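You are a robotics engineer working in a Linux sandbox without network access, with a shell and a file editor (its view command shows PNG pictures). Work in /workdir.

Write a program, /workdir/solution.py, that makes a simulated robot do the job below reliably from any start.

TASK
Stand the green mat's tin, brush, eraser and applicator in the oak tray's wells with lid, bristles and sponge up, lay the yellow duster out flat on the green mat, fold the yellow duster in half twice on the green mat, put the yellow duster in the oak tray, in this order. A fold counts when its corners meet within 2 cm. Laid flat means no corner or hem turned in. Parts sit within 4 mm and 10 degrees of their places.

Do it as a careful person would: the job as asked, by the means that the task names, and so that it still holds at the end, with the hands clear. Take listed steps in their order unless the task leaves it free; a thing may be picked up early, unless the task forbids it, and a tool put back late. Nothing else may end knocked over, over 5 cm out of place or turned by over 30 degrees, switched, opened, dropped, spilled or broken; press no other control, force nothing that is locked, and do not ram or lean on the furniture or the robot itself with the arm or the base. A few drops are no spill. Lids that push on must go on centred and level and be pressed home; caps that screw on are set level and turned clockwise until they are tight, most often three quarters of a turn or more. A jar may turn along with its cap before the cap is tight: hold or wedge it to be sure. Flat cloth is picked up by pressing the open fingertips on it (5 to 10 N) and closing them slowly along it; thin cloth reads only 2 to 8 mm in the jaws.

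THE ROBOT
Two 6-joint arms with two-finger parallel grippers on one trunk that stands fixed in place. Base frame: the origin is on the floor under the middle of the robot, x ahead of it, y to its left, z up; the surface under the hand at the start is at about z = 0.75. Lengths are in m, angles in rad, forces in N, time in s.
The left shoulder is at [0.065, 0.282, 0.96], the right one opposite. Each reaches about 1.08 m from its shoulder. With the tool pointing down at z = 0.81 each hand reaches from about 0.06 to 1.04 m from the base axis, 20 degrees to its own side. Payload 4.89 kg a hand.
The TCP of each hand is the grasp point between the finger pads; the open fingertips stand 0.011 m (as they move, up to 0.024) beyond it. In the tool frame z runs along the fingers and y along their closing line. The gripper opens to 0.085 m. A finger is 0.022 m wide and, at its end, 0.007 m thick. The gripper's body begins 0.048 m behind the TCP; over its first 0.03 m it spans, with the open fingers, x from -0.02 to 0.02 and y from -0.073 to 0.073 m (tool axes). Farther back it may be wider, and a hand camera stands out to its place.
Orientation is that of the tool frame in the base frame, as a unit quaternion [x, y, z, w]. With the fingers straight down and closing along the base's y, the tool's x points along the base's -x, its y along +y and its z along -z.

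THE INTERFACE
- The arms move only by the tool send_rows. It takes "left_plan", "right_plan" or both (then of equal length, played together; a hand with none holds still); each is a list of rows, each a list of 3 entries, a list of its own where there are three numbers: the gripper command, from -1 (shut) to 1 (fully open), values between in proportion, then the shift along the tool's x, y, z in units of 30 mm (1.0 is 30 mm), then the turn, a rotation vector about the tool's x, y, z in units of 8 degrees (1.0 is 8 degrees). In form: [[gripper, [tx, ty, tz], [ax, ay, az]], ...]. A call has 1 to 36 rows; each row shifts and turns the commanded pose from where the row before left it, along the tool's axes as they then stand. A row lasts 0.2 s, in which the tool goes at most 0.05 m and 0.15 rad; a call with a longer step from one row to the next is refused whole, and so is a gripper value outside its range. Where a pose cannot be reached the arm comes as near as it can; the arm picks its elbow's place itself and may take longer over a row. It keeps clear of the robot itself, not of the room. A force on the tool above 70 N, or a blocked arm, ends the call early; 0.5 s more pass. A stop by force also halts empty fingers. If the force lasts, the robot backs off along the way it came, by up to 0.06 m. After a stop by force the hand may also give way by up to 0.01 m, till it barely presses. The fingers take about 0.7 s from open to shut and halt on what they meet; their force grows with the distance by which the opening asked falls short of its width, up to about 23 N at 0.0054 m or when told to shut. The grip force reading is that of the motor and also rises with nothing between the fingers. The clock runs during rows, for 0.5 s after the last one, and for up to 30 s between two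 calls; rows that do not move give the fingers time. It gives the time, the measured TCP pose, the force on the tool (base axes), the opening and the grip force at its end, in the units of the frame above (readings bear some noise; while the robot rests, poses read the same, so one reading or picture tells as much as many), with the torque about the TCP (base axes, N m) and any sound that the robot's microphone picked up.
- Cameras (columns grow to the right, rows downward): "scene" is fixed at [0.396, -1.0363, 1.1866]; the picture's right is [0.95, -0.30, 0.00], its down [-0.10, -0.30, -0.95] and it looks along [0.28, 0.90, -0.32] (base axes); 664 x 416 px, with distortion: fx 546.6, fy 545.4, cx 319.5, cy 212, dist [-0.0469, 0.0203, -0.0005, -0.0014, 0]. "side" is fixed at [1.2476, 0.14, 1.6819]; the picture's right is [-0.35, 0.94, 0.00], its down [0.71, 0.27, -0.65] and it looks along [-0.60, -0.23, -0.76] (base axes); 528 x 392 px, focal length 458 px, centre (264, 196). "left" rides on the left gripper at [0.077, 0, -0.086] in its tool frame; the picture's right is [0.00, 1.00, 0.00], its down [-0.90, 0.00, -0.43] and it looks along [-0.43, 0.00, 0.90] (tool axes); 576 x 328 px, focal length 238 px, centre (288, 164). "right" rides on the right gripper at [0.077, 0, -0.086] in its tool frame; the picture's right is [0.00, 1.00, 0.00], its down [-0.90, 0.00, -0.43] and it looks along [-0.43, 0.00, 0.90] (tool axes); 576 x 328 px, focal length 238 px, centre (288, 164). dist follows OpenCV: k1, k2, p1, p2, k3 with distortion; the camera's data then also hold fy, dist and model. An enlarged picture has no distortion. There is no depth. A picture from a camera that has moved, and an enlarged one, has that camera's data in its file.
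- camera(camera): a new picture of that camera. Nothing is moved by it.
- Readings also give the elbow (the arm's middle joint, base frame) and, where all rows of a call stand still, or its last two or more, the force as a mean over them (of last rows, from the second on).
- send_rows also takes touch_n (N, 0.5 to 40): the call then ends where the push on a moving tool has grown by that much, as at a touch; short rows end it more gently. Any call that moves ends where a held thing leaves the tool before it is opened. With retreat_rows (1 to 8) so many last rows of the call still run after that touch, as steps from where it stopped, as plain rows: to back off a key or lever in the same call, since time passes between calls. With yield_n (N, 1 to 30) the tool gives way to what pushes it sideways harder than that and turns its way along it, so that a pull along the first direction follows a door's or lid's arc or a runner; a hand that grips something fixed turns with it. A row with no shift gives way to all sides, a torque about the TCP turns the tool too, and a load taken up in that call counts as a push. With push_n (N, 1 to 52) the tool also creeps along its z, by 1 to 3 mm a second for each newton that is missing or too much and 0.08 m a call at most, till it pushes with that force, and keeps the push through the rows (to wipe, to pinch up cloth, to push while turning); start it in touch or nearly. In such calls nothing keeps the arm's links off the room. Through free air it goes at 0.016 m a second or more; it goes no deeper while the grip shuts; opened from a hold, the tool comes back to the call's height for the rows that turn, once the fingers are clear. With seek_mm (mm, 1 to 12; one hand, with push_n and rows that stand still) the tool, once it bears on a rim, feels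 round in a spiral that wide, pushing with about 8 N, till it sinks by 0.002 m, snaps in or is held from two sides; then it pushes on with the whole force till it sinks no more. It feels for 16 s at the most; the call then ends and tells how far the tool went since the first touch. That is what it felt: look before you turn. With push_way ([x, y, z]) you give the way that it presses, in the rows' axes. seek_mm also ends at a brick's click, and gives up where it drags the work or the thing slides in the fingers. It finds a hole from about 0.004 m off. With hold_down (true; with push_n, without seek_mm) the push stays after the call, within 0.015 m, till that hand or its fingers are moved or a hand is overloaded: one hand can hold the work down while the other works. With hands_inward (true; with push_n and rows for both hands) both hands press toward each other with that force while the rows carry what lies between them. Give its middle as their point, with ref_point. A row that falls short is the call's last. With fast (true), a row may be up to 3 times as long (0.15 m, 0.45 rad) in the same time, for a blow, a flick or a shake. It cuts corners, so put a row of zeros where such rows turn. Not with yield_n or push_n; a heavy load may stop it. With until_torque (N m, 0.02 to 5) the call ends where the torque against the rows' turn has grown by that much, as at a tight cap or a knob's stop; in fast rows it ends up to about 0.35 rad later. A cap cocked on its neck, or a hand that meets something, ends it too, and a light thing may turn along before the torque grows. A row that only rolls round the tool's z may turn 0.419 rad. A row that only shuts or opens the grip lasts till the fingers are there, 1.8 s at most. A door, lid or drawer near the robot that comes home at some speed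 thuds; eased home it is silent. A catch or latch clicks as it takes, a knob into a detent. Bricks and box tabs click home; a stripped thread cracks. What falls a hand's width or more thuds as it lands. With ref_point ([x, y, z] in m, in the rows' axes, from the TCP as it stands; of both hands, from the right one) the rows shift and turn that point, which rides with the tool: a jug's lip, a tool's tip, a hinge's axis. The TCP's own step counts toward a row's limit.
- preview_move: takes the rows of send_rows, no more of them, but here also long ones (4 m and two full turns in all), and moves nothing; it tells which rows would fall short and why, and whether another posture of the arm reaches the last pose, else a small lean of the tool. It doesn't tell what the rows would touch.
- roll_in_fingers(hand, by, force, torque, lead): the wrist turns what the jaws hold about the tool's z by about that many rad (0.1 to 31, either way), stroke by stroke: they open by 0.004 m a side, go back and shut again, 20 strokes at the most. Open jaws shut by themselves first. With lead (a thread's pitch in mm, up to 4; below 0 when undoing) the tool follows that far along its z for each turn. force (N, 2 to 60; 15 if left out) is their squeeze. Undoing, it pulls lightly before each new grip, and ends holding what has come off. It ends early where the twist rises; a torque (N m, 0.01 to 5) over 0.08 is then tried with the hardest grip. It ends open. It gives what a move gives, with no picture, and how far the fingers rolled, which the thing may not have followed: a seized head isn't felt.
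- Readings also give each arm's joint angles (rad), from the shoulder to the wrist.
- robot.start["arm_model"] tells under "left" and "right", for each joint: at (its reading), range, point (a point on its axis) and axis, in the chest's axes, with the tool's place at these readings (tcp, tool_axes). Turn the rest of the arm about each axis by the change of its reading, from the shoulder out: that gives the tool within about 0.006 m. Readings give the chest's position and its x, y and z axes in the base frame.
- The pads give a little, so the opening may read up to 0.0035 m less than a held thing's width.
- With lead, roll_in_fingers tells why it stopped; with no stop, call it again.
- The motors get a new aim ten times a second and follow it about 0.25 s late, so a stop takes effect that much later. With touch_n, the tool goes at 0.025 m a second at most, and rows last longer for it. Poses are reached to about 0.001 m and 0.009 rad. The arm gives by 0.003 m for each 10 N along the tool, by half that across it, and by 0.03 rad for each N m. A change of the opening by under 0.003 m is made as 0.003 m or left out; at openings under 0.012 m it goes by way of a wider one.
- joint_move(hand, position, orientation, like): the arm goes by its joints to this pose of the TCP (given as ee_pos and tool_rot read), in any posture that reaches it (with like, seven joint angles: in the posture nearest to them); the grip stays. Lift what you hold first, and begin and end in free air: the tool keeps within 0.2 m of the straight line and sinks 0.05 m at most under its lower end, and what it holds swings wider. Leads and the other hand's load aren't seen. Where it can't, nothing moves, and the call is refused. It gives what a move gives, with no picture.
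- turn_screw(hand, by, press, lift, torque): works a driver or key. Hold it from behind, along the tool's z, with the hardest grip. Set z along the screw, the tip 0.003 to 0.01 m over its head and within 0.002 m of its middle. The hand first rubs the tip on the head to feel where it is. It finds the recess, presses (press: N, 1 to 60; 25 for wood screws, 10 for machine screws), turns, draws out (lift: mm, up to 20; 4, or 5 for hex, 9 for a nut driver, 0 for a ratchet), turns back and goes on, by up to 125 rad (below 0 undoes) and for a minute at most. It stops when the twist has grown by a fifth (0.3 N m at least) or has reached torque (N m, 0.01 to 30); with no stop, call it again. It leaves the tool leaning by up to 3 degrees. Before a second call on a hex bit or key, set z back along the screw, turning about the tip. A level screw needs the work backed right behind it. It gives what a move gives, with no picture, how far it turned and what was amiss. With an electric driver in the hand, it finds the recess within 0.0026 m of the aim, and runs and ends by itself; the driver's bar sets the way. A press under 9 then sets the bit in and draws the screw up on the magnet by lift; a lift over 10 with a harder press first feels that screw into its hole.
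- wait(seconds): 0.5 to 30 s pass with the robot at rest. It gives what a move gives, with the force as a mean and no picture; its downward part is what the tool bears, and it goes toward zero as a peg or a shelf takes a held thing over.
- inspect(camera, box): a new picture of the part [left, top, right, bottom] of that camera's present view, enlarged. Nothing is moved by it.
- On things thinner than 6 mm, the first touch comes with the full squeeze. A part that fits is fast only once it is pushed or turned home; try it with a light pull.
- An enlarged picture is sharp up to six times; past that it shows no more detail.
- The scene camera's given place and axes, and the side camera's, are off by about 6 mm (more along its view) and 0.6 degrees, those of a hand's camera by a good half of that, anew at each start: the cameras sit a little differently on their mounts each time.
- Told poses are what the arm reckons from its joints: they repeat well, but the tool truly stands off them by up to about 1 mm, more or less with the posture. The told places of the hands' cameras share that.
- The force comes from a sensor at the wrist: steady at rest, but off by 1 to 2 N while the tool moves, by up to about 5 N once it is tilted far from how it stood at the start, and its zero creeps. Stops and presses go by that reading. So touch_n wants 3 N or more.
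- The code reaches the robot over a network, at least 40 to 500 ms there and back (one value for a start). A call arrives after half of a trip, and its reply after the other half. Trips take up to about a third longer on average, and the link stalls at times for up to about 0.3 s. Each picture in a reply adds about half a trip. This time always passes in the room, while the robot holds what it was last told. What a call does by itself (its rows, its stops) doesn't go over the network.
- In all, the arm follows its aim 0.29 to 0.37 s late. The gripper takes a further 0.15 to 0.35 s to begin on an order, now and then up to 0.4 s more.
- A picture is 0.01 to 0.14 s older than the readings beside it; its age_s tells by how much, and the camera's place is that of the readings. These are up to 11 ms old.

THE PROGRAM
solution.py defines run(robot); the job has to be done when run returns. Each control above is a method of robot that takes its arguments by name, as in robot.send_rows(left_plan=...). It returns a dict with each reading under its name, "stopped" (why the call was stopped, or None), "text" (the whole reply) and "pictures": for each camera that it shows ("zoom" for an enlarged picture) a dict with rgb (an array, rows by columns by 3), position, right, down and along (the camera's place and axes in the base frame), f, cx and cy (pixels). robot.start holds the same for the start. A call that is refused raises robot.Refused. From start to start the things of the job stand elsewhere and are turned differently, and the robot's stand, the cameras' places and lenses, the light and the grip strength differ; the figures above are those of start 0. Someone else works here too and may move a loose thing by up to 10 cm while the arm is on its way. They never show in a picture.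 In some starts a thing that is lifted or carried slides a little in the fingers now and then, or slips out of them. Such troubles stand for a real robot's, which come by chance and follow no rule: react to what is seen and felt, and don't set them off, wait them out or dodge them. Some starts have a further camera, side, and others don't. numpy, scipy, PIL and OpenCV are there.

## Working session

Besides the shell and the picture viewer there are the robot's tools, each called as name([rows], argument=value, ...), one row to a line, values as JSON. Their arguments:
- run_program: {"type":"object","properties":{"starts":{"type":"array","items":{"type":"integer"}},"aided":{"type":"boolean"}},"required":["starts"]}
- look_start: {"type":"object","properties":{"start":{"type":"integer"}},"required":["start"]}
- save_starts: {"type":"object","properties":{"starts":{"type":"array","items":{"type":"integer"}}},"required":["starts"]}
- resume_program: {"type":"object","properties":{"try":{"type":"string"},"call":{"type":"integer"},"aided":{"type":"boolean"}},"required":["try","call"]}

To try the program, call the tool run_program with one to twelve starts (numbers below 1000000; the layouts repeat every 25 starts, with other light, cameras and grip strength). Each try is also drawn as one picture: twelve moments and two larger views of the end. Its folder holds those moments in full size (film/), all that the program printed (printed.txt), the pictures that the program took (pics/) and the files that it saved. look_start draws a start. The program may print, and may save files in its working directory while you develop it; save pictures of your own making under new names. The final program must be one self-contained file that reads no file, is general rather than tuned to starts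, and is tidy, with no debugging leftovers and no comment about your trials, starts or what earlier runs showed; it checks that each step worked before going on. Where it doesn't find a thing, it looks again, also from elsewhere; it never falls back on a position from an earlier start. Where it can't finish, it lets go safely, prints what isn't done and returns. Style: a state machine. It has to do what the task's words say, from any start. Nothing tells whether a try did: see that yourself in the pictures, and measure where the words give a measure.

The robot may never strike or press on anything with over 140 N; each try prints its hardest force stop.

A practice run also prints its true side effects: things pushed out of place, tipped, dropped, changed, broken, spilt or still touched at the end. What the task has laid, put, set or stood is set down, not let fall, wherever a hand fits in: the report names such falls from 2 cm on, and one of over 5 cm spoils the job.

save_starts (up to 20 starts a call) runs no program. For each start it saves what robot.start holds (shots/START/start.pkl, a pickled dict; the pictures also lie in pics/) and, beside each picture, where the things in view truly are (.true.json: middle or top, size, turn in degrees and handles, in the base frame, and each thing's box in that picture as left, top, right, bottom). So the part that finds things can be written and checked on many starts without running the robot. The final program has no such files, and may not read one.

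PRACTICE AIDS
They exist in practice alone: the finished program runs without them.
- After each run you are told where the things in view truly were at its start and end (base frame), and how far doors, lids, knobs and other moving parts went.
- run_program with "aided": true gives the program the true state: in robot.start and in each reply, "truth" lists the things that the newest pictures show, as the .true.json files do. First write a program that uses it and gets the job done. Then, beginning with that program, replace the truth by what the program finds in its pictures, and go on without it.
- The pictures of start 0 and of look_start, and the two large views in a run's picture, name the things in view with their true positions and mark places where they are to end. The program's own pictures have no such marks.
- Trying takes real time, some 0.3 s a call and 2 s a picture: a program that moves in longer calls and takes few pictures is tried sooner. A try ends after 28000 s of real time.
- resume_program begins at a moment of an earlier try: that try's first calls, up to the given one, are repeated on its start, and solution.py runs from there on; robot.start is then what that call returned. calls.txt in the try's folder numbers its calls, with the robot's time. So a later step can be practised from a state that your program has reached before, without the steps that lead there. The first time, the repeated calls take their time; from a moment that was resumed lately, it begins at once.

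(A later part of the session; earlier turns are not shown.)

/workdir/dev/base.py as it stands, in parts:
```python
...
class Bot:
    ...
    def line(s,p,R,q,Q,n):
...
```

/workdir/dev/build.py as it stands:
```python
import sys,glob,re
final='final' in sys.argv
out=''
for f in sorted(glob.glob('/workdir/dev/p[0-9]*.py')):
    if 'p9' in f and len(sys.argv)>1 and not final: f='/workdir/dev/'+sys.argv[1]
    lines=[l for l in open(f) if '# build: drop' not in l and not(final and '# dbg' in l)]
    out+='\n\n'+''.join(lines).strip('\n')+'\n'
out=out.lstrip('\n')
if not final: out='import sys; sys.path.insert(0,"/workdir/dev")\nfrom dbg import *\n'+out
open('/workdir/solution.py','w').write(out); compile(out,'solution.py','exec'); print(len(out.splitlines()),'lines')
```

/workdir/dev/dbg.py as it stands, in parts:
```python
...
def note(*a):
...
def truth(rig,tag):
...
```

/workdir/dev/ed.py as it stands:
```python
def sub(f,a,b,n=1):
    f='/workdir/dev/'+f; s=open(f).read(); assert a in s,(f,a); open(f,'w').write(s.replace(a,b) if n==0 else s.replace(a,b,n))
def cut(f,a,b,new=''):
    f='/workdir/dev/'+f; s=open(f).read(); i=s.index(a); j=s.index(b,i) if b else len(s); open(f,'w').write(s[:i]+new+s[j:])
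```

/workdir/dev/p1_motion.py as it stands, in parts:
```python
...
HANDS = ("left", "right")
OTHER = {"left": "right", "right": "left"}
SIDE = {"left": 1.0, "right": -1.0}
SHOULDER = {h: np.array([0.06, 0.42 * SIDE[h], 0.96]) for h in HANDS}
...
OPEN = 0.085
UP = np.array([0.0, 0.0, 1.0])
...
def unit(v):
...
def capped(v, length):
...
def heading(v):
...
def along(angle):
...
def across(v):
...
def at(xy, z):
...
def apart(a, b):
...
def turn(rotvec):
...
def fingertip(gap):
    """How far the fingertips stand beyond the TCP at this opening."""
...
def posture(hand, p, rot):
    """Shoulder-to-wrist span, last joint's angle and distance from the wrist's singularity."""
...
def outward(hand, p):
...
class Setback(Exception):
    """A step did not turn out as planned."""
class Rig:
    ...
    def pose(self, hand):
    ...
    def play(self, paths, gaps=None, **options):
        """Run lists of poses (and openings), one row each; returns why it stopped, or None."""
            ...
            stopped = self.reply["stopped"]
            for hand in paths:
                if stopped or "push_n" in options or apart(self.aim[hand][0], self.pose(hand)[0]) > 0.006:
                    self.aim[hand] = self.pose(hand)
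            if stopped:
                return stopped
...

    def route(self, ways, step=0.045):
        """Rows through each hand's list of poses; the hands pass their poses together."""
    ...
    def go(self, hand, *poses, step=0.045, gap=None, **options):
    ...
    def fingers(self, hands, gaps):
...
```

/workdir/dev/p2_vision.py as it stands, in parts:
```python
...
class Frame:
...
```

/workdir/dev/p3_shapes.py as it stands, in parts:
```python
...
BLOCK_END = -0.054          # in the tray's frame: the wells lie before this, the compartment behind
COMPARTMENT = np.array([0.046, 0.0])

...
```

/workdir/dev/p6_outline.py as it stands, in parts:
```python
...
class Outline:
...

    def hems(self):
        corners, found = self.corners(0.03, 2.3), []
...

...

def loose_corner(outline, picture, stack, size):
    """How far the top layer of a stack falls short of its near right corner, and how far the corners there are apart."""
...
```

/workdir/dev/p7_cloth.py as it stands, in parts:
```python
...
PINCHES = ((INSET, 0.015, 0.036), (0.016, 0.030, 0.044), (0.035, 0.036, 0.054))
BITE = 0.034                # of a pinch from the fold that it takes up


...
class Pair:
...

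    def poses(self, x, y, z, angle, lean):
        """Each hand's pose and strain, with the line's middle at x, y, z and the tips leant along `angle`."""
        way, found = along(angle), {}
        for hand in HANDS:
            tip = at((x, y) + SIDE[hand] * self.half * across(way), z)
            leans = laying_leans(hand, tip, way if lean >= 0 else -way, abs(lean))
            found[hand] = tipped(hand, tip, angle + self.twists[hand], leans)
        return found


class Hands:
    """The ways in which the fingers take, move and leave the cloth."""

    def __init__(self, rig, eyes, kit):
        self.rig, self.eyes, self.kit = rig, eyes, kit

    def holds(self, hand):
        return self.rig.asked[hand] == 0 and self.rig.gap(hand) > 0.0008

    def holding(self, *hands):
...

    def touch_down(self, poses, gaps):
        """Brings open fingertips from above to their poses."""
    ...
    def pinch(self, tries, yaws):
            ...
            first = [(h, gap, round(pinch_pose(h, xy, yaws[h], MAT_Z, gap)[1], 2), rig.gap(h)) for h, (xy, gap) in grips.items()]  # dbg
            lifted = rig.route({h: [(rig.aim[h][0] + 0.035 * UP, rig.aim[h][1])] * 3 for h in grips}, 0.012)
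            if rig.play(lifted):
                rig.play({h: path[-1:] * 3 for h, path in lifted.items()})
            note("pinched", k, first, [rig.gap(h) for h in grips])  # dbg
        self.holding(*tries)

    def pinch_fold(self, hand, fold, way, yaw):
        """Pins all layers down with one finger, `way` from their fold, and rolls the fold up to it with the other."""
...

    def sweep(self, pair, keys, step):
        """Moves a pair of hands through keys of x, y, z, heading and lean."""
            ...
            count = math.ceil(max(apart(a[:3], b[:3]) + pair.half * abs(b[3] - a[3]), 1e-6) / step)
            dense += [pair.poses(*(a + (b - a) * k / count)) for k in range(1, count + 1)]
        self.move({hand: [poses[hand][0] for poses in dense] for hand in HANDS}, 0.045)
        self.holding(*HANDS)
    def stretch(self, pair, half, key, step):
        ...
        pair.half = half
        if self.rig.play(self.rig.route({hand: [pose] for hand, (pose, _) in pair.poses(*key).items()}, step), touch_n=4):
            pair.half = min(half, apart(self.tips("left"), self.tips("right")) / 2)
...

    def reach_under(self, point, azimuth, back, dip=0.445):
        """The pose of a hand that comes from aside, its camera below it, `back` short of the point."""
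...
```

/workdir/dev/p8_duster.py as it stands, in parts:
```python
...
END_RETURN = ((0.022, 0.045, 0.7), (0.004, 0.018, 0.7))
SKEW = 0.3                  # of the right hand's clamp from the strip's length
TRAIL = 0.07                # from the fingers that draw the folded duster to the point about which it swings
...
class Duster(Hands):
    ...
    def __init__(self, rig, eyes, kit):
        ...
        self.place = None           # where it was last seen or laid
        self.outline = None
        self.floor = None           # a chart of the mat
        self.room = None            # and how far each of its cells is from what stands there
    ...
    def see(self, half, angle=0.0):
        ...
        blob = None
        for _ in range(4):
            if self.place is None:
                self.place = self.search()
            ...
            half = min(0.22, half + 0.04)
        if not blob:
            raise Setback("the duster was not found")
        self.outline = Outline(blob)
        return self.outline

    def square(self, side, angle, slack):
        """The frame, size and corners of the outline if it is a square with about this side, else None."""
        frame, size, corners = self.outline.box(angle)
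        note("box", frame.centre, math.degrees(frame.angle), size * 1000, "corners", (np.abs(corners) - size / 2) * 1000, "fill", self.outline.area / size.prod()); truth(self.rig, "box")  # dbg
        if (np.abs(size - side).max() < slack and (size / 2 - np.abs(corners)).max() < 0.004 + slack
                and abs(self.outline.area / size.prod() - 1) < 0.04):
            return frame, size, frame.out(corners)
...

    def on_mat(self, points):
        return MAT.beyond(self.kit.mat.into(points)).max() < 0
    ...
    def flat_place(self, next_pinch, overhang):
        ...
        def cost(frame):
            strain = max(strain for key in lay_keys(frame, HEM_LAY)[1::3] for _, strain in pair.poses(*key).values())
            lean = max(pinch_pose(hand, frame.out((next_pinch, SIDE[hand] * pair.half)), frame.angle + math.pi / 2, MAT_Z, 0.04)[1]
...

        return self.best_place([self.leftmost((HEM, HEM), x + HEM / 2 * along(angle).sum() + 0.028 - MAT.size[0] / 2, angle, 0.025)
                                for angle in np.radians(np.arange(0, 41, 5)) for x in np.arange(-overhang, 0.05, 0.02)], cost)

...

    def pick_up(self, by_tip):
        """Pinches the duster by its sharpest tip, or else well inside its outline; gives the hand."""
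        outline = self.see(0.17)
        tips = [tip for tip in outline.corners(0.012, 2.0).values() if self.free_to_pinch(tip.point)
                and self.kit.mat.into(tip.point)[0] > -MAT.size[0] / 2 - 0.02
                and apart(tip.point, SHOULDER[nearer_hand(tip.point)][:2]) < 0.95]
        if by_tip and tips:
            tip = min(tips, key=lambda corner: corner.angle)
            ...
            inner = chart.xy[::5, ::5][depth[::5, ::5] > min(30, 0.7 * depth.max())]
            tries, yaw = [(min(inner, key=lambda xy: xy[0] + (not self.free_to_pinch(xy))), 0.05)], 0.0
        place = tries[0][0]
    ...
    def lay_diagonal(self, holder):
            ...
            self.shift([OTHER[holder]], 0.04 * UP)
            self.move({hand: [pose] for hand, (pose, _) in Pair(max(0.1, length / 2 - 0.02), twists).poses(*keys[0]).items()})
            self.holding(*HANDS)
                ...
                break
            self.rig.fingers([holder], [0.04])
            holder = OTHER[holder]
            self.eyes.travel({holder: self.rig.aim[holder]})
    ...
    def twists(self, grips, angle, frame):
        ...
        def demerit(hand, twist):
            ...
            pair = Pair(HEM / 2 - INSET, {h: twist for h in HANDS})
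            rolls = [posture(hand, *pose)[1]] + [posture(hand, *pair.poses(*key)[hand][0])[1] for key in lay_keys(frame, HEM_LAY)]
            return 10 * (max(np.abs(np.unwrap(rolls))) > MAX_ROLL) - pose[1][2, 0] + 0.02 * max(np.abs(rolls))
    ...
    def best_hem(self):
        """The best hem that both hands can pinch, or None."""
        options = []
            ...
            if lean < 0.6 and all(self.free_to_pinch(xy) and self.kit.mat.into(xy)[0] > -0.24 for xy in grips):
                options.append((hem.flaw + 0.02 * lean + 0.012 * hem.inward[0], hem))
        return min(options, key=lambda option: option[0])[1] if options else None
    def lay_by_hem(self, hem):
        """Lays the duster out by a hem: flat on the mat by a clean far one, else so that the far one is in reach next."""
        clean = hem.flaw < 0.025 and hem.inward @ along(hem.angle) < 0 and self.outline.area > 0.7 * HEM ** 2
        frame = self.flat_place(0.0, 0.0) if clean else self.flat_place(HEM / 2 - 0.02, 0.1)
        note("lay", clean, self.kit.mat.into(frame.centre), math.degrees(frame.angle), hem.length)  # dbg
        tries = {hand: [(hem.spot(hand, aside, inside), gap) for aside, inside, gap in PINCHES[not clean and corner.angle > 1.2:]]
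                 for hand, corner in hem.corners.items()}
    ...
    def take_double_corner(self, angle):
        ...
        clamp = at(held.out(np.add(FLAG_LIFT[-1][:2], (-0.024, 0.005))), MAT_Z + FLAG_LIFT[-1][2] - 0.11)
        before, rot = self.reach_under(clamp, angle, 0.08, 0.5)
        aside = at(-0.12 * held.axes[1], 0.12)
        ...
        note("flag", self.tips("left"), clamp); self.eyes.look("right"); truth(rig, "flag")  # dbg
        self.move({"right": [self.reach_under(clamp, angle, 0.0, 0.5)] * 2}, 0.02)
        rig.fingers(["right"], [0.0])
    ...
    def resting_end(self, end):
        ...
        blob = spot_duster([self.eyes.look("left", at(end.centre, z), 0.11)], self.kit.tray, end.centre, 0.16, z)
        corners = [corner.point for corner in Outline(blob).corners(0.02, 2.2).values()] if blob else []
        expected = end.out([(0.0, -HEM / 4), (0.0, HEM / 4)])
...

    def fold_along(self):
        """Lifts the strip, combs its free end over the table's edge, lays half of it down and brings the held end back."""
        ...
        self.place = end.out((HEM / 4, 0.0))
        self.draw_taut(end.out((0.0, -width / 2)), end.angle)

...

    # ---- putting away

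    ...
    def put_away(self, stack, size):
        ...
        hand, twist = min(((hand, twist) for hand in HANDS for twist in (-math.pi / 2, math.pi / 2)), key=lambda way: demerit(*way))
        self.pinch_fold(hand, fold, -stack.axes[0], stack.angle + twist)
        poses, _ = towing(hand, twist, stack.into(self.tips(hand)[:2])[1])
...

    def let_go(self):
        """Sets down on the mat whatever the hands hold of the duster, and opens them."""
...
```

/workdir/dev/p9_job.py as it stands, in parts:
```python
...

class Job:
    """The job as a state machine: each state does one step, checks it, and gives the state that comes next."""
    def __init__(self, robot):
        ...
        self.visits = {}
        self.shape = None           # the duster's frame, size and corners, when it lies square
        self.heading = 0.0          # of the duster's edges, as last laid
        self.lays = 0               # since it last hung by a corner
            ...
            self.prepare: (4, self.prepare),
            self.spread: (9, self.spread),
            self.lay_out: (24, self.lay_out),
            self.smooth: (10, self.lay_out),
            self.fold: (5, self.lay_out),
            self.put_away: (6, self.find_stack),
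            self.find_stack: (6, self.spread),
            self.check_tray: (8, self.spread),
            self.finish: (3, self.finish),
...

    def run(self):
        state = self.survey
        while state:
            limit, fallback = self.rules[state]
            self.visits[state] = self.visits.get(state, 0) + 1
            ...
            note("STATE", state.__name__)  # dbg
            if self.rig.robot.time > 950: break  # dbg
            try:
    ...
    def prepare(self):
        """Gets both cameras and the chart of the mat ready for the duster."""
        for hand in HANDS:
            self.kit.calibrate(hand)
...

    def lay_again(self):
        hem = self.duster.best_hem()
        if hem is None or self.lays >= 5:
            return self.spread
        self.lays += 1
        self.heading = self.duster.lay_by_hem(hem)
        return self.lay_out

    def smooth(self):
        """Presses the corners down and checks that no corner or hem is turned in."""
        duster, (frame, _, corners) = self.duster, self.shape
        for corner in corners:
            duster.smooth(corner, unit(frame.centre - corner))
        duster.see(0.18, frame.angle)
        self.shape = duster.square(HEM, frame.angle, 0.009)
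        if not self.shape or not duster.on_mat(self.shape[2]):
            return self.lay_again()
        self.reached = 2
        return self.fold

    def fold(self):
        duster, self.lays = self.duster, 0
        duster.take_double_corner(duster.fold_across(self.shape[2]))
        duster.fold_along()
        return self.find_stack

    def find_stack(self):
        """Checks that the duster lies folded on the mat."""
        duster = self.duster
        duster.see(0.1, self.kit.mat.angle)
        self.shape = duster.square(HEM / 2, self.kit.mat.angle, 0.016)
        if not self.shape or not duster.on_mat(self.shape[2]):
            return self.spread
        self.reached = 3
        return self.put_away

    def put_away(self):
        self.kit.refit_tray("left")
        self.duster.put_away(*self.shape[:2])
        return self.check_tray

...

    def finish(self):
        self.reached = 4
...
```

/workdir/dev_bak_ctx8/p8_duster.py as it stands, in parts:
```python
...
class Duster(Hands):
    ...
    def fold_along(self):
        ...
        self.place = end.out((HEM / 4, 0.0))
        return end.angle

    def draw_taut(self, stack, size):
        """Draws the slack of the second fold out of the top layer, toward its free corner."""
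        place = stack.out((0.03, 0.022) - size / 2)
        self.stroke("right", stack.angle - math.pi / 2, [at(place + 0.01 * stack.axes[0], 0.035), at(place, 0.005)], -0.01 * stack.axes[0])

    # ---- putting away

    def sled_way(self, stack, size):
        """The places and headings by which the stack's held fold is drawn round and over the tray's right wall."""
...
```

```bash
cd /workdir/runs; for d in 03[567]_start* 07[01]_start*; do [ -f $d/notes.txt ] || continue; awk -v d=$d '/ measure /{n=$4} / carried /{g=$NF; if(g<0.008 || $5!="None") printf "%s:%s@%s(z%s g%s) ", d, n, $1, $4, g}' $d/notes.txt; done; echo; grep -E " (lowered|sought|measure|SETBACK|carried|took|hover) " 070_start4/notes.txt | head -24 | cut -c1-170; ls 070_start4; grep -n -i -E "fall|fell|drop|slip" 070_start4/*.txt | grep -v -E "notes|log" | head -5 | cut -c1-250
```

```text
035_start0:tin@94(z0.795 g0) 037_start0:eraser@88(z0.819 g0) 037_start0:eraser@104(z0.819 g0) 037_start38:brush@64(z0.796 g0) 037_start38:eraser@135(z0.819 g0) 070_start4:brush@79(z0.823 g0) 
31 t=45 measure tin left 0.7011 [698.3 39.47] -0.2184 [0.2548] 1
37 t=54 took 0.0556 [0.7 0 -0.3]
38 t=57 carried 0.796 None 0.0556
39 t=57 hover tray [-0.03183 -0.2746] 0.5488
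42 t=65 lowered 0.7649 [-0.1 0.1 -0.6] [0.06463 0.3491]
71 t=114 measure brush right 0.8488 [690.6 -63.87] -3.971 [1.666] 0.8636
78 t=125 took 0.0328 [0 0 0.8]
79 t=126 carried 0.823 stopped in row 6 (right hand): the held thing left the tool; the commanded pose is now the measured one 0
79 t=126 SETBACK it slipped out of the fingers
88 t=143 measure brush right 0.8487 [684.9 -62.5] -0.5883 [1.315] 0.8636
94 t=153 took 0.0328 [-0.2 0.7 0.6]
95 t=157 carried 0.823 None 0.0328
96 t=157 hover tray [0.1156 0.1678] 0.3122
98 t=164 lowered 0.7654 [0.5 -0.4 0.6] [-0.1417 -0.1175]
112 t=188 measure eraser right 0.9529 [657.4 -117.0] 78.2 [1.164] 1
118 t=198 took 0.0148 [0 -0.1 0.3]
119 t=202 carried 0.819 None 0.0148
120 t=202 hover tray [0.4452 0.1557] 0.4146
123 t=208 lowered 0.7741 [0.2 0 1.6] [0.3819 0.4755]
124 t=225 sought {'seek_mm': 3} 0.7741 None [-2.218 0.1755]
125 t=228 carried 0.819 None 0.0148
129 t=241 SETBACK it did not go into its well
138 t=257 measure eraser right 0.9824 [729.7 -93.26] -89.3 [1.447] 1
144 t=266 took 0.0148 [0 -0.3 0.8]
calls.txt
film
film.png
log.txt
notes.txt
pics
printed.txt
solution.py
state.pkl
070_start4/printed.txt:1:stow: it slipped out of the fingers
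```

```bash
cd /workdir/dev; awk '$1>=239 && $1<=244' ../runs/071_start0/log.txt | sed -E 's/real=[0-9.]+ //; s/(left|right)_wrist_force/F/g; s/(left|right)_mean force=\[[^]]*\]//g; s/_ee_pos//g; s/(left|right)_finger_gap/g/g; s/(left|right)_finger_force=[0-9.]+//g' | cut -c1-330; grep -h -o "the hardest at [0-9]* N" ../runs/07[01]*/log.txt | sort | uniq -c; grep -h -E "stopped=stopped" ../runs/07[01]*/log.txt | grep -v -E "touch_n|seek|left the tool" | cut -c1-200
```

```text
239 send_rows {'right_plan': 2} stopped=None time=413.6 left=[0.418, 0.4174, 1.079] F=[-0.9, -0.2, -0.4] g=0.02  right=[0.5383, -0.4341, 0.8984] F=[0.3, 0.0, -0.3] g=0.0 
240 send_rows {'right_plan': 15} stopped=None time=417.3 left=[0.4179, 0.4175, 1.0791] F=[-0.6, -0.2, -0.3] g=0.02  right=[0.7929, -0.4102, 0.8091] F=[1.3, -0.1, 0.2] g=0.0 
241 send_rows {'right_plan': 7} stopped=None time=419.4 left=[0.4179, 0.4176, 1.079] F=[-0.3, -0.1, -0.1] g=0.02  right=[0.8135, -0.4323, 0.7852] F=[0.6, 0.6, 0.3] g=0.0 
242 send_rows {'right_plan': 4, 'push_n': 3.5} stopped=None time=420.9 left=[0.4178, 0.4176, 1.0791] F=[-0.4, -0.1, -0.3]  g=0.02  right=[0.8133, -0.432, 0.7829] F=[0.0, 0.4, 3.8]  g=0.0 
243 send_rows {'right_plan': 3} stopped=stopped in row 2 (right hand): the force on the tool passed its limit at 70 N (the readings are from after the stop); the commanded pose is now the measured one time=421.9 left=[0.418, 0.4176, 1.079] F=[-0.1, -0.7, -0.3] g=0.02  right=[0.8135, -0.4321, 0.7842] F=[0.0, 0.3, 0.9] g=0.0  stop
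244 camera {'camera': 'scene'} stopped=None taken=
    231 the hardest at 70 N
401 send_rows {'left_plan': 6, 'right_plan': 6} real=3.1 stopped=stopped in row 1 (left hand): the arm was blocked (arm near the other arm); the commanded pose is now the measured one time=948.0 left_
243 send_rows {'right_plan': 3} real=2.1 stopped=stopped in row 2 (right hand): the force on the tool passed its limit at 70 N (the readings are from after the stop); the commanded pose is now the mea
463 send_rows {'right_plan': 4, 'push_n': 3.5} real=1.8 stopped=stopped in row 4 (right hand): the force on the tool passed its limit at 70 N (the readings are from after the stop); the commanded pose
```

```bash
cd /workdir/dev; mkdir -p ../dev_bak_ctx11 && cp *.py ../dev_bak_ctx11/; cat > /tmp/ed2.py <<'EOF'
from ed import *
# ---- p1: shortfall
sub('p1_motion.py','''            for hand in paths:
                if stopped or "push_n" in options or apart(self.aim[hand][0], self.pose(hand)[0]) > 0.006:
                    self.aim[hand] = self.pose(hand)
''','''            misses = {hand: apart(self.aim[hand][0], self.pose(hand)[0]) for hand in paths}
            if not stopped and "push_n" not in options and max(misses.values()) > 0.02:
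                stopped = "the arm fell short of its aim"
            for hand in paths:
                if stopped or "push_n" in options or misses[hand] > 0.006:
                    self.aim[hand] = self.pose(hand)
''')
# ---- p6: stepped corner
sub('p6_outline.py','''    def hems(self):''','''    def double_corner(self, near, angle):
        """The two outermost points, one for each layer, of the corner `near` a place that points along `angle`."""
        points = np.vstack([self.line[np.linalg.norm(self.line - near, axis=1) < 0.055], near - 0.1 * along(angle)])
        return np.array([points[(points @ along(angle + swing)).argmax()] for swing in (-0.55, 0.55)])

    def hems(self):''')
# ---- p7
sub('p7_cloth.py','''BITE = 0.034                # of a pinch from the fold that it takes up
''','''BITE = 0.038                # of a pinch from the fold that it takes up
SPARE = 0.018               # by which the top layer is drawn back first, since such a pinch takes more of that one
''')
cut('p7_cloth.py','''    def poses(self, x, y, z, angle, lean):''','''class Hands:''','''    def poses(self, x, y, z, angle, lean):
        """Both hands' poses, with the line's middle at x, y, z and the tips leant along `angle`, and their strain.

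        Where that is out of reach, both hands stay back together.
        """
        way = along(angle)
        for back in np.arange(0.0, 0.1, 0.005):
            poses, strains = {}, []
            for hand in HANDS:
                tip = at((x - back, y) + SIDE[hand] * self.half * across(way), z)
                leans = laying_leans(hand, tip, way if lean >= 0 else -way, abs(lean))
                poses[hand], strain = tipped(hand, tip, angle + self.twists[hand], leans)
                strains.append(strain)
            if max(strains) < 1:
                break
        return poses, max(strains) + 5 * back


''')
sub('p7_cloth.py','''    def touch_down(self, poses, gaps):''','''    def lift(self, hands, height):
        """Raises hands from the cloth; a jolt as they come free does not stop them for good."""
        path = self.rig.route({h: [(self.rig.aim[h][0] + height * UP, self.rig.aim[h][1])] * 3 for h in hands}, 0.012)
        if self.rig.play(path):
            self.rig.play({h: poses[-1:] * 3 for h, poses in path.items()})

    def touch_down(self, poses, gaps):''')
cut('p7_cloth.py','''            lifted = rig.route({h: [(rig.aim[h][0] + 0.035''','''            note("pinched", k''','''            self.lift(grips, 0.035)
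''')
cut('p7_cloth.py','''    def pinch_fold(self''','''    def sweep(self''','''    def press(self, hand, force, pull=(0.0, 0.0)):
        """Presses the fingertips down where they are, and then draws them by `pull`."""
        rig = self.rig
        rig.play({hand: [rig.aim[hand]] * 4}, push_n=force)
        if any(pull):
            (p, rot), count = rig.aim[hand], max(5, math.ceil(np.linalg.norm(pull) / 0.004))
            rig.play({hand: [(p + at(pull, 0) * min(1, k / count), rot) for k in range(1, count + 2)]}, push_n=force)

    def pinch_fold(self, hand, fold, way, yaw, tilt=0.05):
        """Pins all layers down with one finger, `way` from their fold, and rolls the fold up to it with the other."""
        rig, gap = self.rig, BITE + 0.008
        start = fold + way * (BITE - SPARE - gap / 2)
        self.touch_down({hand: pinch_pose(hand, start, yaw, MAT_Z + 0.005, gap, way * tilt)[0]}, {hand: gap})
        self.press(hand, 3, way * SPARE)
        self.press(hand, 7)
        p, rot = rig.aim[hand]
        gaps = [*np.repeat(np.linspace(gap, 0.012, 9)[1:], 3), *[0.0] * 5]
        rig.play({hand: [(p + at(way, -tilt) * (gap - g) / 2 - 0.0021 * UP - rot[:, 2] * (fingertip(g) - fingertip(gap)), rot)
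                         for g in gaps]}, {hand: gaps})
        self.shift([hand], *[0.004 * UP] * 3, 0.015 * UP, step=0.005)
        note("fold pinched", hand, tilt, rig.gap(hand), self.tips(hand))  # dbg
        self.holding(hand)

    def stroke(self, hand, yaw, way, pull=(0.0, 0.0)):
        """Lowers the shut fingers along a way of x, y and height, presses on the cloth, and draws them by `pull`."""
        poses = [pinch_pose(hand, point[:2], yaw, self.kit.level(way[-1][:2]) + point[2], 0.0)[0] for point in way]
        self.eyes.travel({hand: poses[0]}, 0.0)
        self.move({hand: poses[1:]}, 0.006)
        self.press(hand, 3, pull)
        self.lift([hand], 0.04)

''')
sub('p7_cloth.py','''            dense += [pair.poses(*(a + (b - a) * k / count)) for k in range(1, count + 1)]
        self.move({hand: [poses[hand][0] for poses in dense] for hand in HANDS}, 0.045)''','''            dense += [pair.poses(*(a + (b - a) * k / count))[0] for k in range(1, count + 1)]
        self.move({hand: [poses[hand] for poses in dense] for hand in HANDS}, 0.045)''')
sub('p7_cloth.py','''{hand: [pose] for hand, (pose, _) in pair.poses(*key).items()}''','''{hand: [pose] for hand, pose in pair.poses(*key)[0].items()}''')
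sub('p7_cloth.py','''    def reach_under(self''','''    def hand_over(self, giver):
        """Leaves the hanging cloth to the other hand, and draws the giver's fingers out of it along their length."""
        rig, taker = self.rig, OTHER[giver]
        tip, (_, rot) = self.tips(giver), rig.aim[giver]
        rot = turn(at(-across(unit((self.tips(taker) - tip)[:2])), 0) * 0.6) @ rot
        rig.fingers([giver], [OPEN])
        rig.go(giver, *[(tip - back * rot[:, 2], rot) for back in (0.06, 0.24)], step=0.02)
        if not self.holds(taker):
            self.set_down(giver)
        self.holding(taker)

    def set_down(self, hand):
        """Lays whatever hangs from a hand on the mat, and lets go of it."""
        rig, mat = self.rig, self.kit.mat
        self.eyes.travel({hand: rig.aim[hand]})
        top = at(self.tips(hand), max(1.18, self.tips(hand)[2]))
        way = [top] + [at(mat.out(xy), z) for xy, z in (((-0.02, -0.1), 1.18), ((-0.02, -0.1), 1.05), ((-0.17, -0.05), MAT_Z + 0.02))]
        rig.go(hand, *[leant(hand, tip, heading(outward(hand, mat.centre)), np.zeros(2))[0] for tip in way], step=0.025)
        rig.fingers([hand], [0.06])
        self.lift([hand], 0.08)

    def reach_under(self''')
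# ---- p8
sub('p8_duster.py','''SKEW = 0.3 ''','''FLAG_TURN = -0.5            # of the cloth that hangs from that end, from the strip's length
SKEW = 0.3 ''')
sub('p8_duster.py','''strain = max(strain for key in lay_keys(frame, HEM_LAY)[1::3] for _, strain in pair.poses(*key).values())''','''strain = max(pair.poses(*key)[1] for key in lay_keys(frame, HEM_LAY)[1::3])''')
sub('p8_duster.py','''+ 0.028 - MAT.size[0] / 2''','''+ 0.014 - MAT.size[0] / 2''')
sub('p8_duster.py','''for x in np.arange(-overhang, 0.05, 0.02)], cost)''','''for x in np.arange(-overhang, 0.06, 0.015)], cost)''')
sub('p8_duster.py','''{hand: [pose] for hand, (pose, _) in Pair(max(0.1, length / 2 - 0.02), twists).poses(*keys[0]).items()}''','''{hand: [pose] for hand, pose in Pair(max(0.1, length / 2 - 0.02), twists).poses(*keys[0])[0].items()}''')
sub('p8_duster.py','''            self.rig.fingers([holder], [0.04])
            holder = OTHER[holder]''','''            self.hand_over(holder)
            holder = OTHER[holder]''')
sub('p8_duster.py','''        for _ in range(4):
            length = self.take_lowest''','''        self.place = mat.out((-0.07, -0.08))
        for _ in range(5):
            length = self.take_lowest''')
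sub('p8_duster.py','''posture(hand, *pair.poses(*key)[hand][0])[1]''','''posture(hand, *pair.poses(*key)[0][hand])[1]''')
sub('p8_duster.py','''    def on_mat(self, points):''','''    def opened(self):
        """Whether the outline is that of a single layer, but for its hems."""
        return self.outline.area > 0.68 * HEM ** 2

    def see_stack(self, angle):
        """Looks at the folded duster, whose second fold lies toward `angle`, and closely at its loose corners."""
        self.see(0.11, angle)
        shape = self.square(HEM / 2, angle, 0.016)
        if not shape:
            raise Setback("the duster does not lie as a folded square")
        frame, size, _ = shape
        spot = at(frame.out(0.022 - size / 2), self.outline.blob.chart.z)
        hand = nearer_hand(spot[:2])
        stack = Stack(self.outline, frame, size, self.eyes.peer(hand, spot, 0.2, 0.05))
        truth(self.rig, "loose")  # dbg
        return stack

    def on_mat(self, points):''')
sub('p8_duster.py','''    def pick_up(self, by_tip):
        """Pinches the duster by its sharpest tip, or else well inside its outline; gives the hand."""''','''    def pick_up(self, by_tip):
        """Pinches the duster by its sharpest tip, or else well inside its outline; gives the hand.

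        A folded duster is pinched near its loose corners, from which it opens best.
        """''')
sub('p8_duster.py','''        if by_tip and tips:''','''        loose, self.loose = self.loose, None
        if by_tip and tips and loose is None:''')
sub('p8_duster.py','''            tries, yaw = [(min(inner, key=lambda xy: xy[0] + (not self.free_to_pinch(xy))), 0.05)], 0.0''','''            handy = SHOULDER[nearer_hand(outline.centre)][:2] if loose is None else loose
            place = min(inner, key=lambda xy: apart(xy, handy) + (not self.free_to_pinch(xy)))
            tries, yaw = [(place, 0.044), (place, 0.056)], heading(outward(nearer_hand(place), place))''')
sub('p8_duster.py','''        self.outline = None
''','''        self.loose = None           # where its four corners lie, if it is folded
        self.outline = None
''')
sub('p8_duster.py','''        """The best hem that both hands can pinch, or None."""''','''        """The best hem that both hands can pinch, or None; the far one was not held last, and so is the cleanest."""''')
sub('p8_duster.py','''0.012 * hem.inward[0], hem))''','''(0.05 if self.opened() else 0.012) * hem.inward[0], hem))''')
sub('p8_duster.py','''clean = hem.flaw < 0.025 and hem.inward @ along(hem.angle) < 0 and self.outline.area > 0.7 * HEM ** 2''','''clean = self.opened() and hem.flaw < 0.025 and hem.inward @ along(hem.angle) < 0''')
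sub('p8_duster.py','''PINCHES[not clean and corner.angle > 1.2:]''','''PINCHES[not self.opened() and corner.angle > 1.2:]''')
sub('p8_duster.py','''self.reach_under(clamp, angle, 0.08, 0.5)''','''self.reach_under(clamp, angle + FLAG_TURN, 0.08, 0.5)''')
sub('p8_duster.py','''self.reach_under(clamp, angle, 0.0, 0.5)''','''self.reach_under(clamp, angle + FLAG_TURN, 0.0, 0.5)''')
cut('p8_duster.py','''        corners = [corner.point for corner in Outline(blob).corners(0.02, 2.2)''','''    def fold_along(self)''','''        if not blob:
            raise Setback("the strip's end is not seen on the mat")
        outline = Outline(blob)
        pairs = [outline.double_corner(end.out((0.0, side * HEM / 4)), end.angle + side * 0.75 * math.pi) for side in (-1, 1)]
        right, left = np.mean(pairs, 1)
        note("resting", right, left, end.into(right) * 1000, end.into(left) * 1000, apart(right, left), "stagger", apart(*pairs[0]))  # dbg
        if apart((right + left) / 2, end.centre) > 0.05 or abs(apart(right, left) - HEM / 2) > 0.025 or apart(*pairs[0]) > 0.017:
            raise Setback("the strip's end did not come to lie straight")
        return Frame((right + left) / 2, heading(-across(left - right))), apart(right, left)

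''')
cut('p8_duster.py','''        self.draw_taut(end.out((0.0, -width / 2)), end.angle)''','''    # ---- putting away''','''        return end.angle

    def draw_taut(self, stack):
        """Draws the second fold's slack out of the top layer, so that its corner comes over the others."""
        frame = stack.frame
        place = frame.out(stack.short + (0.028, 0.022) - stack.size / 2)
        self.stroke("right", frame.angle - math.pi / 2, [at(place + 0.01 * frame.axes[0], 0.035), at(place, 0.005)],
                    -min(0.016, stack.short[0] + 0.001) * frame.axes[0])

''')
sub('p8_duster.py','''        self.pinch_fold(hand, fold, -stack.axes[0], stack.angle + twist)''','''        self.pinch_fold(hand, fold, -stack.axes[0], stack.angle + twist, TILT(self))''')
cut('p8_duster.py','''    def let_go(self):''',None,'''    def clear_of_walls(self):
        """Whether the outline lies on the floor of the tray's compartment."""
        return (np.abs(self.kit.tray.into(self.outline.line) - COMPARTMENT) - COMPARTMENT_SIZE / 2).max() < -0.002

    def slide_to_middle(self, stack):
        """Slides the whole stack, with a finger pressed on it, to the middle of the compartment."""
        middle = self.kit.tray.out(COMPARTMENT)
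        pull = capped(middle - stack.frame.centre, 0.04)
        hand = nearer_hand(middle)
        self.stroke(hand, heading(outward(hand, middle)), [at(middle - pull, height) for height in (0.05, 0.008)], pull)
        self.place = middle

    def let_go(self):
        """Sets down whatever the hands hold of the duster, and opens them."""
        rig = self.rig
        holders = sorted(filter(self.holds, HANDS), key=lambda hand: -self.tips(hand)[2])
        if holders and self.tips(holders[0])[2] > MAT_Z + 0.11:
            if len(holders) > 1:
                self.hand_over(holders[1])
            self.set_down(holders[0])
            self.place = self.kit.mat.out((-0.07, -0.08))
        elif holders:
            rig.play(rig.route({h: [(rig.aim[h][0] - max(0.0, self.tips(h)[2] - MAT_Z - 0.02) * UP, rig.aim[h][1])] for h in holders},
                               0.01), touch_n=5)
        rig.fingers(HANDS, [0.04])
        self.lift(HANDS, 0.06)
''')
sub('p3_shapes.py','''COMPARTMENT = np.array([0.046, 0.0])''','''COMPARTMENT, COMPARTMENT_SIZE = np.array([0.046, 0.0]), np.array([0.19, 0.184])''')
cut('p6_outline.py','def loose_corner(',None,'''class Stack:
    """The duster folded twice, its loose corners at the near right of its frame, and a close picture of these."""

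    def __init__(self, outline, frame, size, picture):
        self.frame, self.size = frame, size
        local = frame.into(outline.line) + size / 2
        near = local[(local < 0.045).all(1)]
        self.corner = frame.out(near.min(0) - size / 2)
        top = at(self.corner, outline.blob.chart.z + 0.002)
        self.short = np.array([top_edge(picture, top, *axes) for axes in (frame.axes, frame.axes[::-1])])   # the top layer
        notch = np.linalg.norm(near - near.min(0), axis=1).min()
        self.spread = max(float(np.linalg.norm(self.short)), 1.5 * notch)                                   # of the corners
        note("loose", self.short * 1000, notch * 1000, size * 1000, self.spread * 1000)  # dbg
''')
# ---- p9
sub('p9_job.py','''            self.fold: (5, self.lay_out),
            self.put_away: (6, self.find_stack),
            self.find_stack: (6, self.spread),
            self.check_tray: (8, self.spread),''','''            self.fold: (8, self.spread),
            self.check_fold: (30, self.spread),
            self.put_away: (8, self.check_fold),
            self.check_tray: (16, self.spread),''')
sub('p9_job.py','''            self.spread: (9, self.spread),
            self.lay_out: (24, self.lay_out),
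            self.smooth: (10, self.lay_out),''','''            self.spread: (16, self.spread),
            self.lay_out: (48, self.lay_out),
            self.smooth: (24, self.lay_out),''')
sub('p9_job.py','''        self.shape = None           # the duster's frame, size and corners, when it lies square
''','''        self.shape = None           # the duster's frame, size and corners, when it lies flat
        self.stack = None           # the duster, when it lies folded
        self.touches = 0            # that it has had since it was laid down
''')
cut('p9_job.py','''    def lay_again(self):''','''    def finish(self):''','''    def lay_again(self):
        hem = self.duster.best_hem()
        if hem is None or self.lays >= (5 if self.duster.opened() else 2):
            return self.spread
        self.lays, self.touches = self.lays + 1, 0
        self.heading = self.duster.lay_by_hem(hem)
        return self.lay_out

    def smooth(self):
        """Presses down the corners that were held, and checks that no corner or hem is turned in."""
        duster, (frame, _, corners) = self.duster, self.shape
        for corner in sorted(corners, key=lambda corner: corner @ along(self.heading))[:2]:
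            duster.smooth(corner, unit(frame.centre - corner))
        self.touches += 1
        duster.see(0.18, frame.angle)
        self.shape = duster.square(HEM, frame.angle, 0.012)
        if not self.shape or not duster.on_mat(self.shape[2]):
            return self.lay_again()
        corners = self.shape[2]
        if min(map(apart, corners, np.roll(corners, 1, 0))) < HEM - 0.011:
            return self.smooth if self.touches < 2 else self.lay_again()
        self.reached = 2
        return self.fold

    def fold(self):
        duster, self.touches = self.duster, 0
        duster.take_double_corner(duster.fold_across(self.shape[2]))
        self.heading = duster.fold_along()
        return self.check_fold

    def check_fold(self):
        """Checks that the folded duster lies on the mat and that its corners meet, and draws the top one into place."""
        duster = self.duster
        self.stack = duster.see_stack(self.heading)
        if self.stack.short[0] > 0.005 and self.touches < 4:
            self.touches += 1
            duster.draw_taut(self.stack)
            return self.check_fold
        if self.stack.spread > MEET or not duster.on_mat(duster.outline.line):
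            duster.loose = self.stack.corner
            raise Setback("the folds' corners do not meet on the mat")
        self.reached = 3
        return self.put_away

    def put_away(self):
        self.touches = 0
        self.kit.refit_tray("left")
        self.duster.put_away(self.stack.frame, self.stack.size)
        return self.check_tray

    def check_tray(self):
        """Checks that the duster lies in the compartment, still folded."""
        duster = self.duster
        self.stack = duster.see_stack(self.kit.tray.angle + math.pi / 2)
        if self.stack.spread <= MEET and not duster.clear_of_walls() and self.touches < 2:
            self.touches += 1
            duster.slide_to_middle(self.stack)
            return self.check_tray
        if self.stack.spread > MEET or apart(self.stack.frame.centre, self.kit.tray.out(COMPARTMENT)) > 0.03:
            duster.loose = self.stack.corner
            raise Setback("the duster did not arrive folded in the tray")
        if LOOP(self): duster.loose = self.stack.corner; return self.spread  # dbg
        return self.finish

''')
sub('p9_job.py','''class Job:''','''MEET = 0.016                # the most that the corners may be seen apart


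class Job:''')
sub('p9_job.py','''self.rig.robot.time > 950''','''self.rig.robot.time > CAP''')
EOF
./py /tmp/ed2.py; cat >> dbg.py <<'EOF'
CAP=1300
def LOOP(job):
    note('WHOLE JOB DONE'); return job.rig.robot.time<CAP-380
_n=[0]
def TILT(d):
    _n[0]+=1
    return (0.05,0.015)[(int(d.eyes.error['left'][0]*1e6)+_n[0])%2]
EOF
python3 build.py; sed -i 's/for hand in HANDS:$/for hand in HANDS:/' /tmp/t1.py; cat > /tmp/t1b.py <<'EOF'
exec(open('/tmp/t1.py').read().split("    stack=Frame")[0]+'''    pair=Pair(HEM/2-INSET,{h:-math.pi/2 for h in HANDS})
    print(m,'flat',kit.mat.into(f.centre).round(3),round(math.degrees(f.angle)),'strain',[round(pair.poses(*k)[1],2) for k in lay_keys(f,HEM_LAY)[:3]],'rough',kit.mat.into(g.centre).round(3),round(math.degrees(g.angle)),round(time.time()-t0,1)); t0=time.time()
''',{'time':__import__('time'),'t0':0})
EOF
./py /tmp/t1b.py
```

```text
1852 lines
(0.7, -0.19) flat [-0.029 -0.105] 0 strain [np.float64(0.33), np.float64(0.31), np.float64(0.11)] rough [-0.012 -0.1  ] 5 1798181059.2
(0.85, -0.09) flat [-0.059 -0.105] 0 strain [np.float64(0.47), np.float64(0.45), np.float64(0.2)] rough [-0.132 -0.105] 5 0.8
(0.85, -0.14) flat [-0.047 -0.1  ] 5 strain [np.float64(0.61), np.float64(0.59), np.float64(0.31)] rough [-0.111 -0.135] 25 0.9
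(0.85, -0.19) flat [-0.011 -0.135] 25 strain [np.float64(0.67), np.float64(0.67), np.float64(0.5)] rough [-0.111 -0.135] 25 1.1
(0.85, -0.29) flat [-0.011 -0.135] 25 strain [np.float64(1.02), np.float64(1.0), np.float64(0.77)] rough [-0.111 -0.135] 25 3.0
(0.7, -0.14) flat [-0.029 -0.105] 0 strain [np.float64(0.21), np.float64(0.21), np.float64(0.0)] rough [-0.012 -0.1  ] 5 0.6
(0.75, -0.24) flat [-0.047 -0.1  ] 5 strain [np.float64(0.53), np.float64(0.51), np.float64(0.29)] rough [-0.036 -0.135] 25 0.7
(0.75, -0.09) flat [-0.044 -0.105] 0 strain [np.float64(0.21), np.float64(0.19), np.float64(0.0)] rough [-0.054 -0.105] 0 0.6
(0.8, -0.14) flat [-0.044 -0.105] 0 strain [np.float64(0.48), np.float64(0.46), np.float64(0.2)] rough [-0.117 -0.1  ] 5 0.7
(0.8, -0.24) flat [-0.047 -0.1  ] 5 strain [np.float64(0.71), np.float64(0.69), np.float64(0.44)] rough [-0.081 -0.135] 25 0.9
(0.75, -0.29) flat [-0.047 -0.1  ] 5 strain [np.float64(0.67), np.float64(0.67), np.float64(0.45)] rough [-0.036 -0.135] 25 0.8
```

```bash
cd /workdir/dev; cat > /tmp/ed3.py <<'EOF'
from ed import *
sub('p9_job.py','''    def run(self):
        state = self.survey
''','''    def run(self):
        state = self.survey
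        state = getattr(self, "first", state)  # dbg
''')
sub('p9_job.py','''        if self.stack.short[0] > 0.005 and self.touches < 4:''','''        if abs(self.stack.frame.angle - self.heading) > 0.4:
            raise Setback("the folded duster has been turned")
        if self.stack.short[0] > 0.005 and self.touches < 4:''')
sub('build.py','''    if 'p9' in f and len(sys.argv)>1 and not final:''','''    if 'p9' in f and len(sys.argv)>1 and sys.argv[1].endswith('.py'):''')
sub('build.py','''out=out.lstrip''','''if 'resume' in sys.argv: out+=open('/workdir/dev/rj.txt').read()
out=out.lstrip''')
EOF
./py /tmp/ed3.py; cat > rj.txt <<'EOF'


from rs import resume,pop
import dbg
def run(robot):
    global CAP
    name,first,span,code=pop()
    d=resume(robot,name,globals())
    job=Job.__new__(Job); Job.__init__(job,d.rig.robot); job.rig,job.eyes,job.kit,job.duster=d.rig,d.eyes,d.kit,d
    d.kit.calibrated=set(HANDS); d.kit.stowed=set(ITEMS)
    CAP=dbg.CAP=d.rig.robot.time+span; job.first=getattr(job,first); exec(code,globals(),dict(job=job,d=d))
    job.run()
EOF
echo "('038_start20','check_fold',130,'d.place=np.array([.70,-.367]); dbg.TILT=lambda d:0.05; globals().update(TILT=dbg.TILT)')" > queue; python3 build.py resume
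```

```text
1867 lines
```

resume_program(try="055_start20", call=182, aided=true)

```text
start 20: the program ran to its end; ended at 526 s after 84 calls; force stops 0; side effects: none; picture: runs/080_start20/film.png
truly, at the start (base frame, m): red dubbin tin middle [0.654, 0.109, 0.773], turned -142.0 degrees; goat-hair buffing brush middle [0.611, -0.043, 0.779], turned -93.0 degrees; sponge-tipped applicator middle [0.642, -0.142, 0.794], turned -90.0 degrees; suede eraser middle [0.589, -0.167, 0.781], turned -71.0 degrees; yellow duster middle [0.697, 0.272, 0.767], its own corners [[0.594, 0.292, 0.767], [0.609, 0.218, 0.76], [0.791, 0.275, 0.751], [0.755, 0.376, 0.759]], 28% lying open; green mat top [0.8, -0.36, 0.759], turned 180.0 degrees; oak tray top [0.908, -0.025, 0.765], turned 180.0 degrees; green mat middle [0.8, -0.24, 0.754], turned -90.0 degrees; steel applicator holder middle [0.642, -0.142, 0.766], turned -90.0 degrees; canvas white lid middle [0.9, 0.26, 0.764], turned -105.0 degrees; canvas white tin middle [0.9, 0.26, 0.758], turned -105.0 degrees; oak valet tray middle [0.862, -0.025, 0.774], turned -90.0 degrees; black polish dauber middle [0.912, 0.38, 0.764], turned 10.0 degrees; black polish lid middle [0.91, 0.16, 0.764], turned -80.0 degrees; black polish tin middle [0.91, 0.16, 0.758], turned -80.0 degrees; white-bristled dauber middle [0.913, 0.44, 0.764], turned 5.0 degrees
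truly, at the end (base frame, m): red dubbin tin middle [0.654, 0.109, 0.773], turned -142.0 degrees; goat-hair buffing brush middle [0.611, -0.043, 0.779], turned -93.0 degrees; sponge-tipped applicator middle [0.642, -0.142, 0.794], turned -90.0 degrees; suede eraser middle [0.584, -0.152, 0.781], turned -81.0 degrees; yellow duster middle [0.752, -0.206, 0.783], its own corners [[0.759, -0.227, 0.759], [0.821, -0.226, 0.76], [0.754, -0.148, 0.784], [0.683, -0.261, 0.761]], 18% lying open; green mat top [0.8, -0.36, 0.759], turned 180.0 degrees; oak tray top [0.908, -0.025, 0.765], turned 180.0 degrees
check_tray: the duster did not arrive folded in the tray
spread: an arm did not get where it was to go: the arm fell short of its aim
Not done: the duster is not laid flat
Not done: the duster is not folded twice
Not done: the duster is not in the tray
```

```bash
cd /workdir/dev; cat > nn.py <<'EOF'
"""nn.py RUN FROM-TO [regex]: notes, shortened"""
import sys,re
lo,hi=map(int,sys.argv[2].split('-'))
for l in open(f'/workdir/runs/{sys.argv[1]}/notes.txt'):
    if lo<=int(l.split()[0])<=hi and (len(sys.argv)<4 or re.search(sys.argv[3],l)):
        l=re.sub(r' t=\d+ +',' ',l.rstrip()); l=re.sub(r' top [\d.]+ d01.*','',l); l=re.sub(r'(\d\d\.\d)\d+',r'\1',l); l=l.replace('TRUTH','T').replace(', ',' ')
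        print(l[:170])
EOF
cat > ll.py <<'EOF'
"""ll.py RUN FROM-TO: log, shortened"""
import sys,re
lo,hi=map(int,sys.argv[2].split('-'))
for l in open(f'/workdir/runs/{sys.argv[1]}/log.txt'):
    if lo<=int(l.split()[0])<=hi and l.split()[1] not in('camera','inspect'):
        for a,b in((r'real=\S+ ',''),(r'\w+_mean force=\[[^]]*\] ?',''),(r'\w+_wrist_force','F'),('_ee_pos',''),(r'\w+_finger_gap','g'),(r'\w+_finger_force=\S+ ?',''),('stopped=None ',''),('send_rows ',''),('_plan',''),("'",''),('; the commanded pose is now the measured one',''),(', ',' '),(r'stops so far.*',''),(r'(\.\d\d\d)\d',r'\1')): l=re.sub(a,b,l)
        print(l.rstrip()[:260])
EOF
./py nn.py 080_start20 0-200 'loose|steps|fold|SETB|STATE|T.* in|pinched|pick|length'; ./py ll.py 080_start20 74-84
```

```text
0 STATE check_fold
7 steps [[7 149]]
7 steps [[4 143]]
7 loose [8.45 4.2] 5.989 [151.4 148.3] 9.436
8 T loose [[630 -437 763] [635 -442 760] [634 -441 760] [639 -438 768]] open 0.26
14 STATE check_fold
21 steps []
21 steps [[5 222]]
21 loose [0 5.725] 6.368 [151.6 149.7] 9.552
22 T loose [[626 -437 762] [635 -442 760] [634 -441 760] [631 -436 767]] open 0.25
22 STATE put_away
34 fold pinched right 0.05 0.0035 [0.7358 -0.3667 0.7702]
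35 T pinched [[619 -438 761] [628 -443 760] [631 -442 759] [625 -437 767]] open 0.23
38 T in [[977 -96 770] [986 -92 766] [984 -91 766] [980 -77 775]] open 0.24
40 STATE check_tray
48 steps [[15 100]]
48 steps [[5 636]]
48 loose [15.9 5.4] 5.413 [147.0 149.1] 16.8
49 T loose [[977 -96 770] [986 -93 766] [984 -91 766] [980 -78 776]] open 0.25
49 SETBACK the duster did not arrive folded in the tray
52 STATE spread
55 pick right [0.9519 -0.0627] 0.381
62 pinched 0 [[right 0.044 0.27 0.0064]] [0.004]
72 length 0.2393
78 SETBACK an arm did not get where it was to go: the arm fell short of its aim
81 STATE spread
74 {left: 10 right: 10} time=510.2 left=[0.742 -0.236 1.158] F=[1.1 -1.2 0.6] g=0.002 right=[0.830 -0.425 1.161] F=[-0.2 0.9 1.1] g=0.002
75 {right: 1} time=512.1 left=[0.742 -0.235 1.158] F=[0.7 0.1 0.9] g=0.002 right=[0.831 -0.425 1.161] F=[-0.2 0.0 0.3] g=0.085
76 {right: 15} time=513.5 left=[0.742 -0.236 1.158] F=[0.2 0.0 1.0] g=0.002 right=[0.834 -0.433 1.167] F=[-0.4 0.7 0.8] g=0.085 right hand out of reach approached as far as the arm can=row 2 (row 2: joint 3 at its end (1 is at the shoulder); short by 0.007 m a
77 {left: 4 right: 4} time=514.9 left=[0.742 -0.236 1.158] F=[0.3 0.0 1.2] g=0.002 right=[0.831 -0.483 1.165] F=[-0.2 0.1 0.1] g=0.085 right hand out of reach approached as far as the arm can=row 3 (row 3: joint 3 at its end (1 is at the shoulder); short by 0.
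78 {left: 4 right: 4} time=516.7 left=[0.742 -0.236 1.158] F=[0.4 0.4 1.1] g=0.002 right=[0.829 -0.512 1.164] F=[0.2 0.1 0.3] g=0.085 right hand out of reach approached as far as the arm can=row 2 (row 2: joint 3 at its end (1 is at the shoulder); short by 0.0
80 {left: 4 right: 4} time=518.2 left=[0.742 -0.236 1.158] F=[0.6 -0.1 1.2] g=0.002 right=[0.827 -0.532 1.162] F=[0.4 -0.3 1.1] g=0.085 right hand out of reach approached as far as the arm can=row 2 (row 2: joint 3 at its end (1 is at the shoulder); short by 0
81 {left: 4 right: 4} time=519.5 left=[0.742 -0.235 1.158] F=[0.7 0.1 0.9] g=0.002 right=[0.826 -0.552 1.161] F=[0.2 -0.7 0.1] g=0.085 right hand out of reach approached as far as the arm can=row 2 (row 2: joint 3 at its end (1 is at the shoulder); short by 0.
82 {left: 4 right: 4} time=520.7 left=[0.742 -0.195 1.158] F=[0.3 -0.3 1.5] g=0.002 right=[0.825 -0.572 1.160] F=[-0.1 0.1 -0.1] g=0.085 right hand out of reach approached as far as the arm can=row 2 (row 2: joint 3 at its end (1 is at the shoulder); short by 
83 {left: 1 right: 1} time=521.7 left=[0.742 -0.195 1.158] F=[0.5 -0.6 1.3] g=0.002 right=[0.825 -0.572 1.160] F=[-0.2 0.2 -0.1] g=0.085
84 {left: 18 right: 18} time=526.3 left=[0.419 0.420 1.081] F=[0.7 -1.2 0.1] g=0.085 right=[0.418 -0.421 1.080] F=[0.3 0.4 0.7] g=0.085
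```

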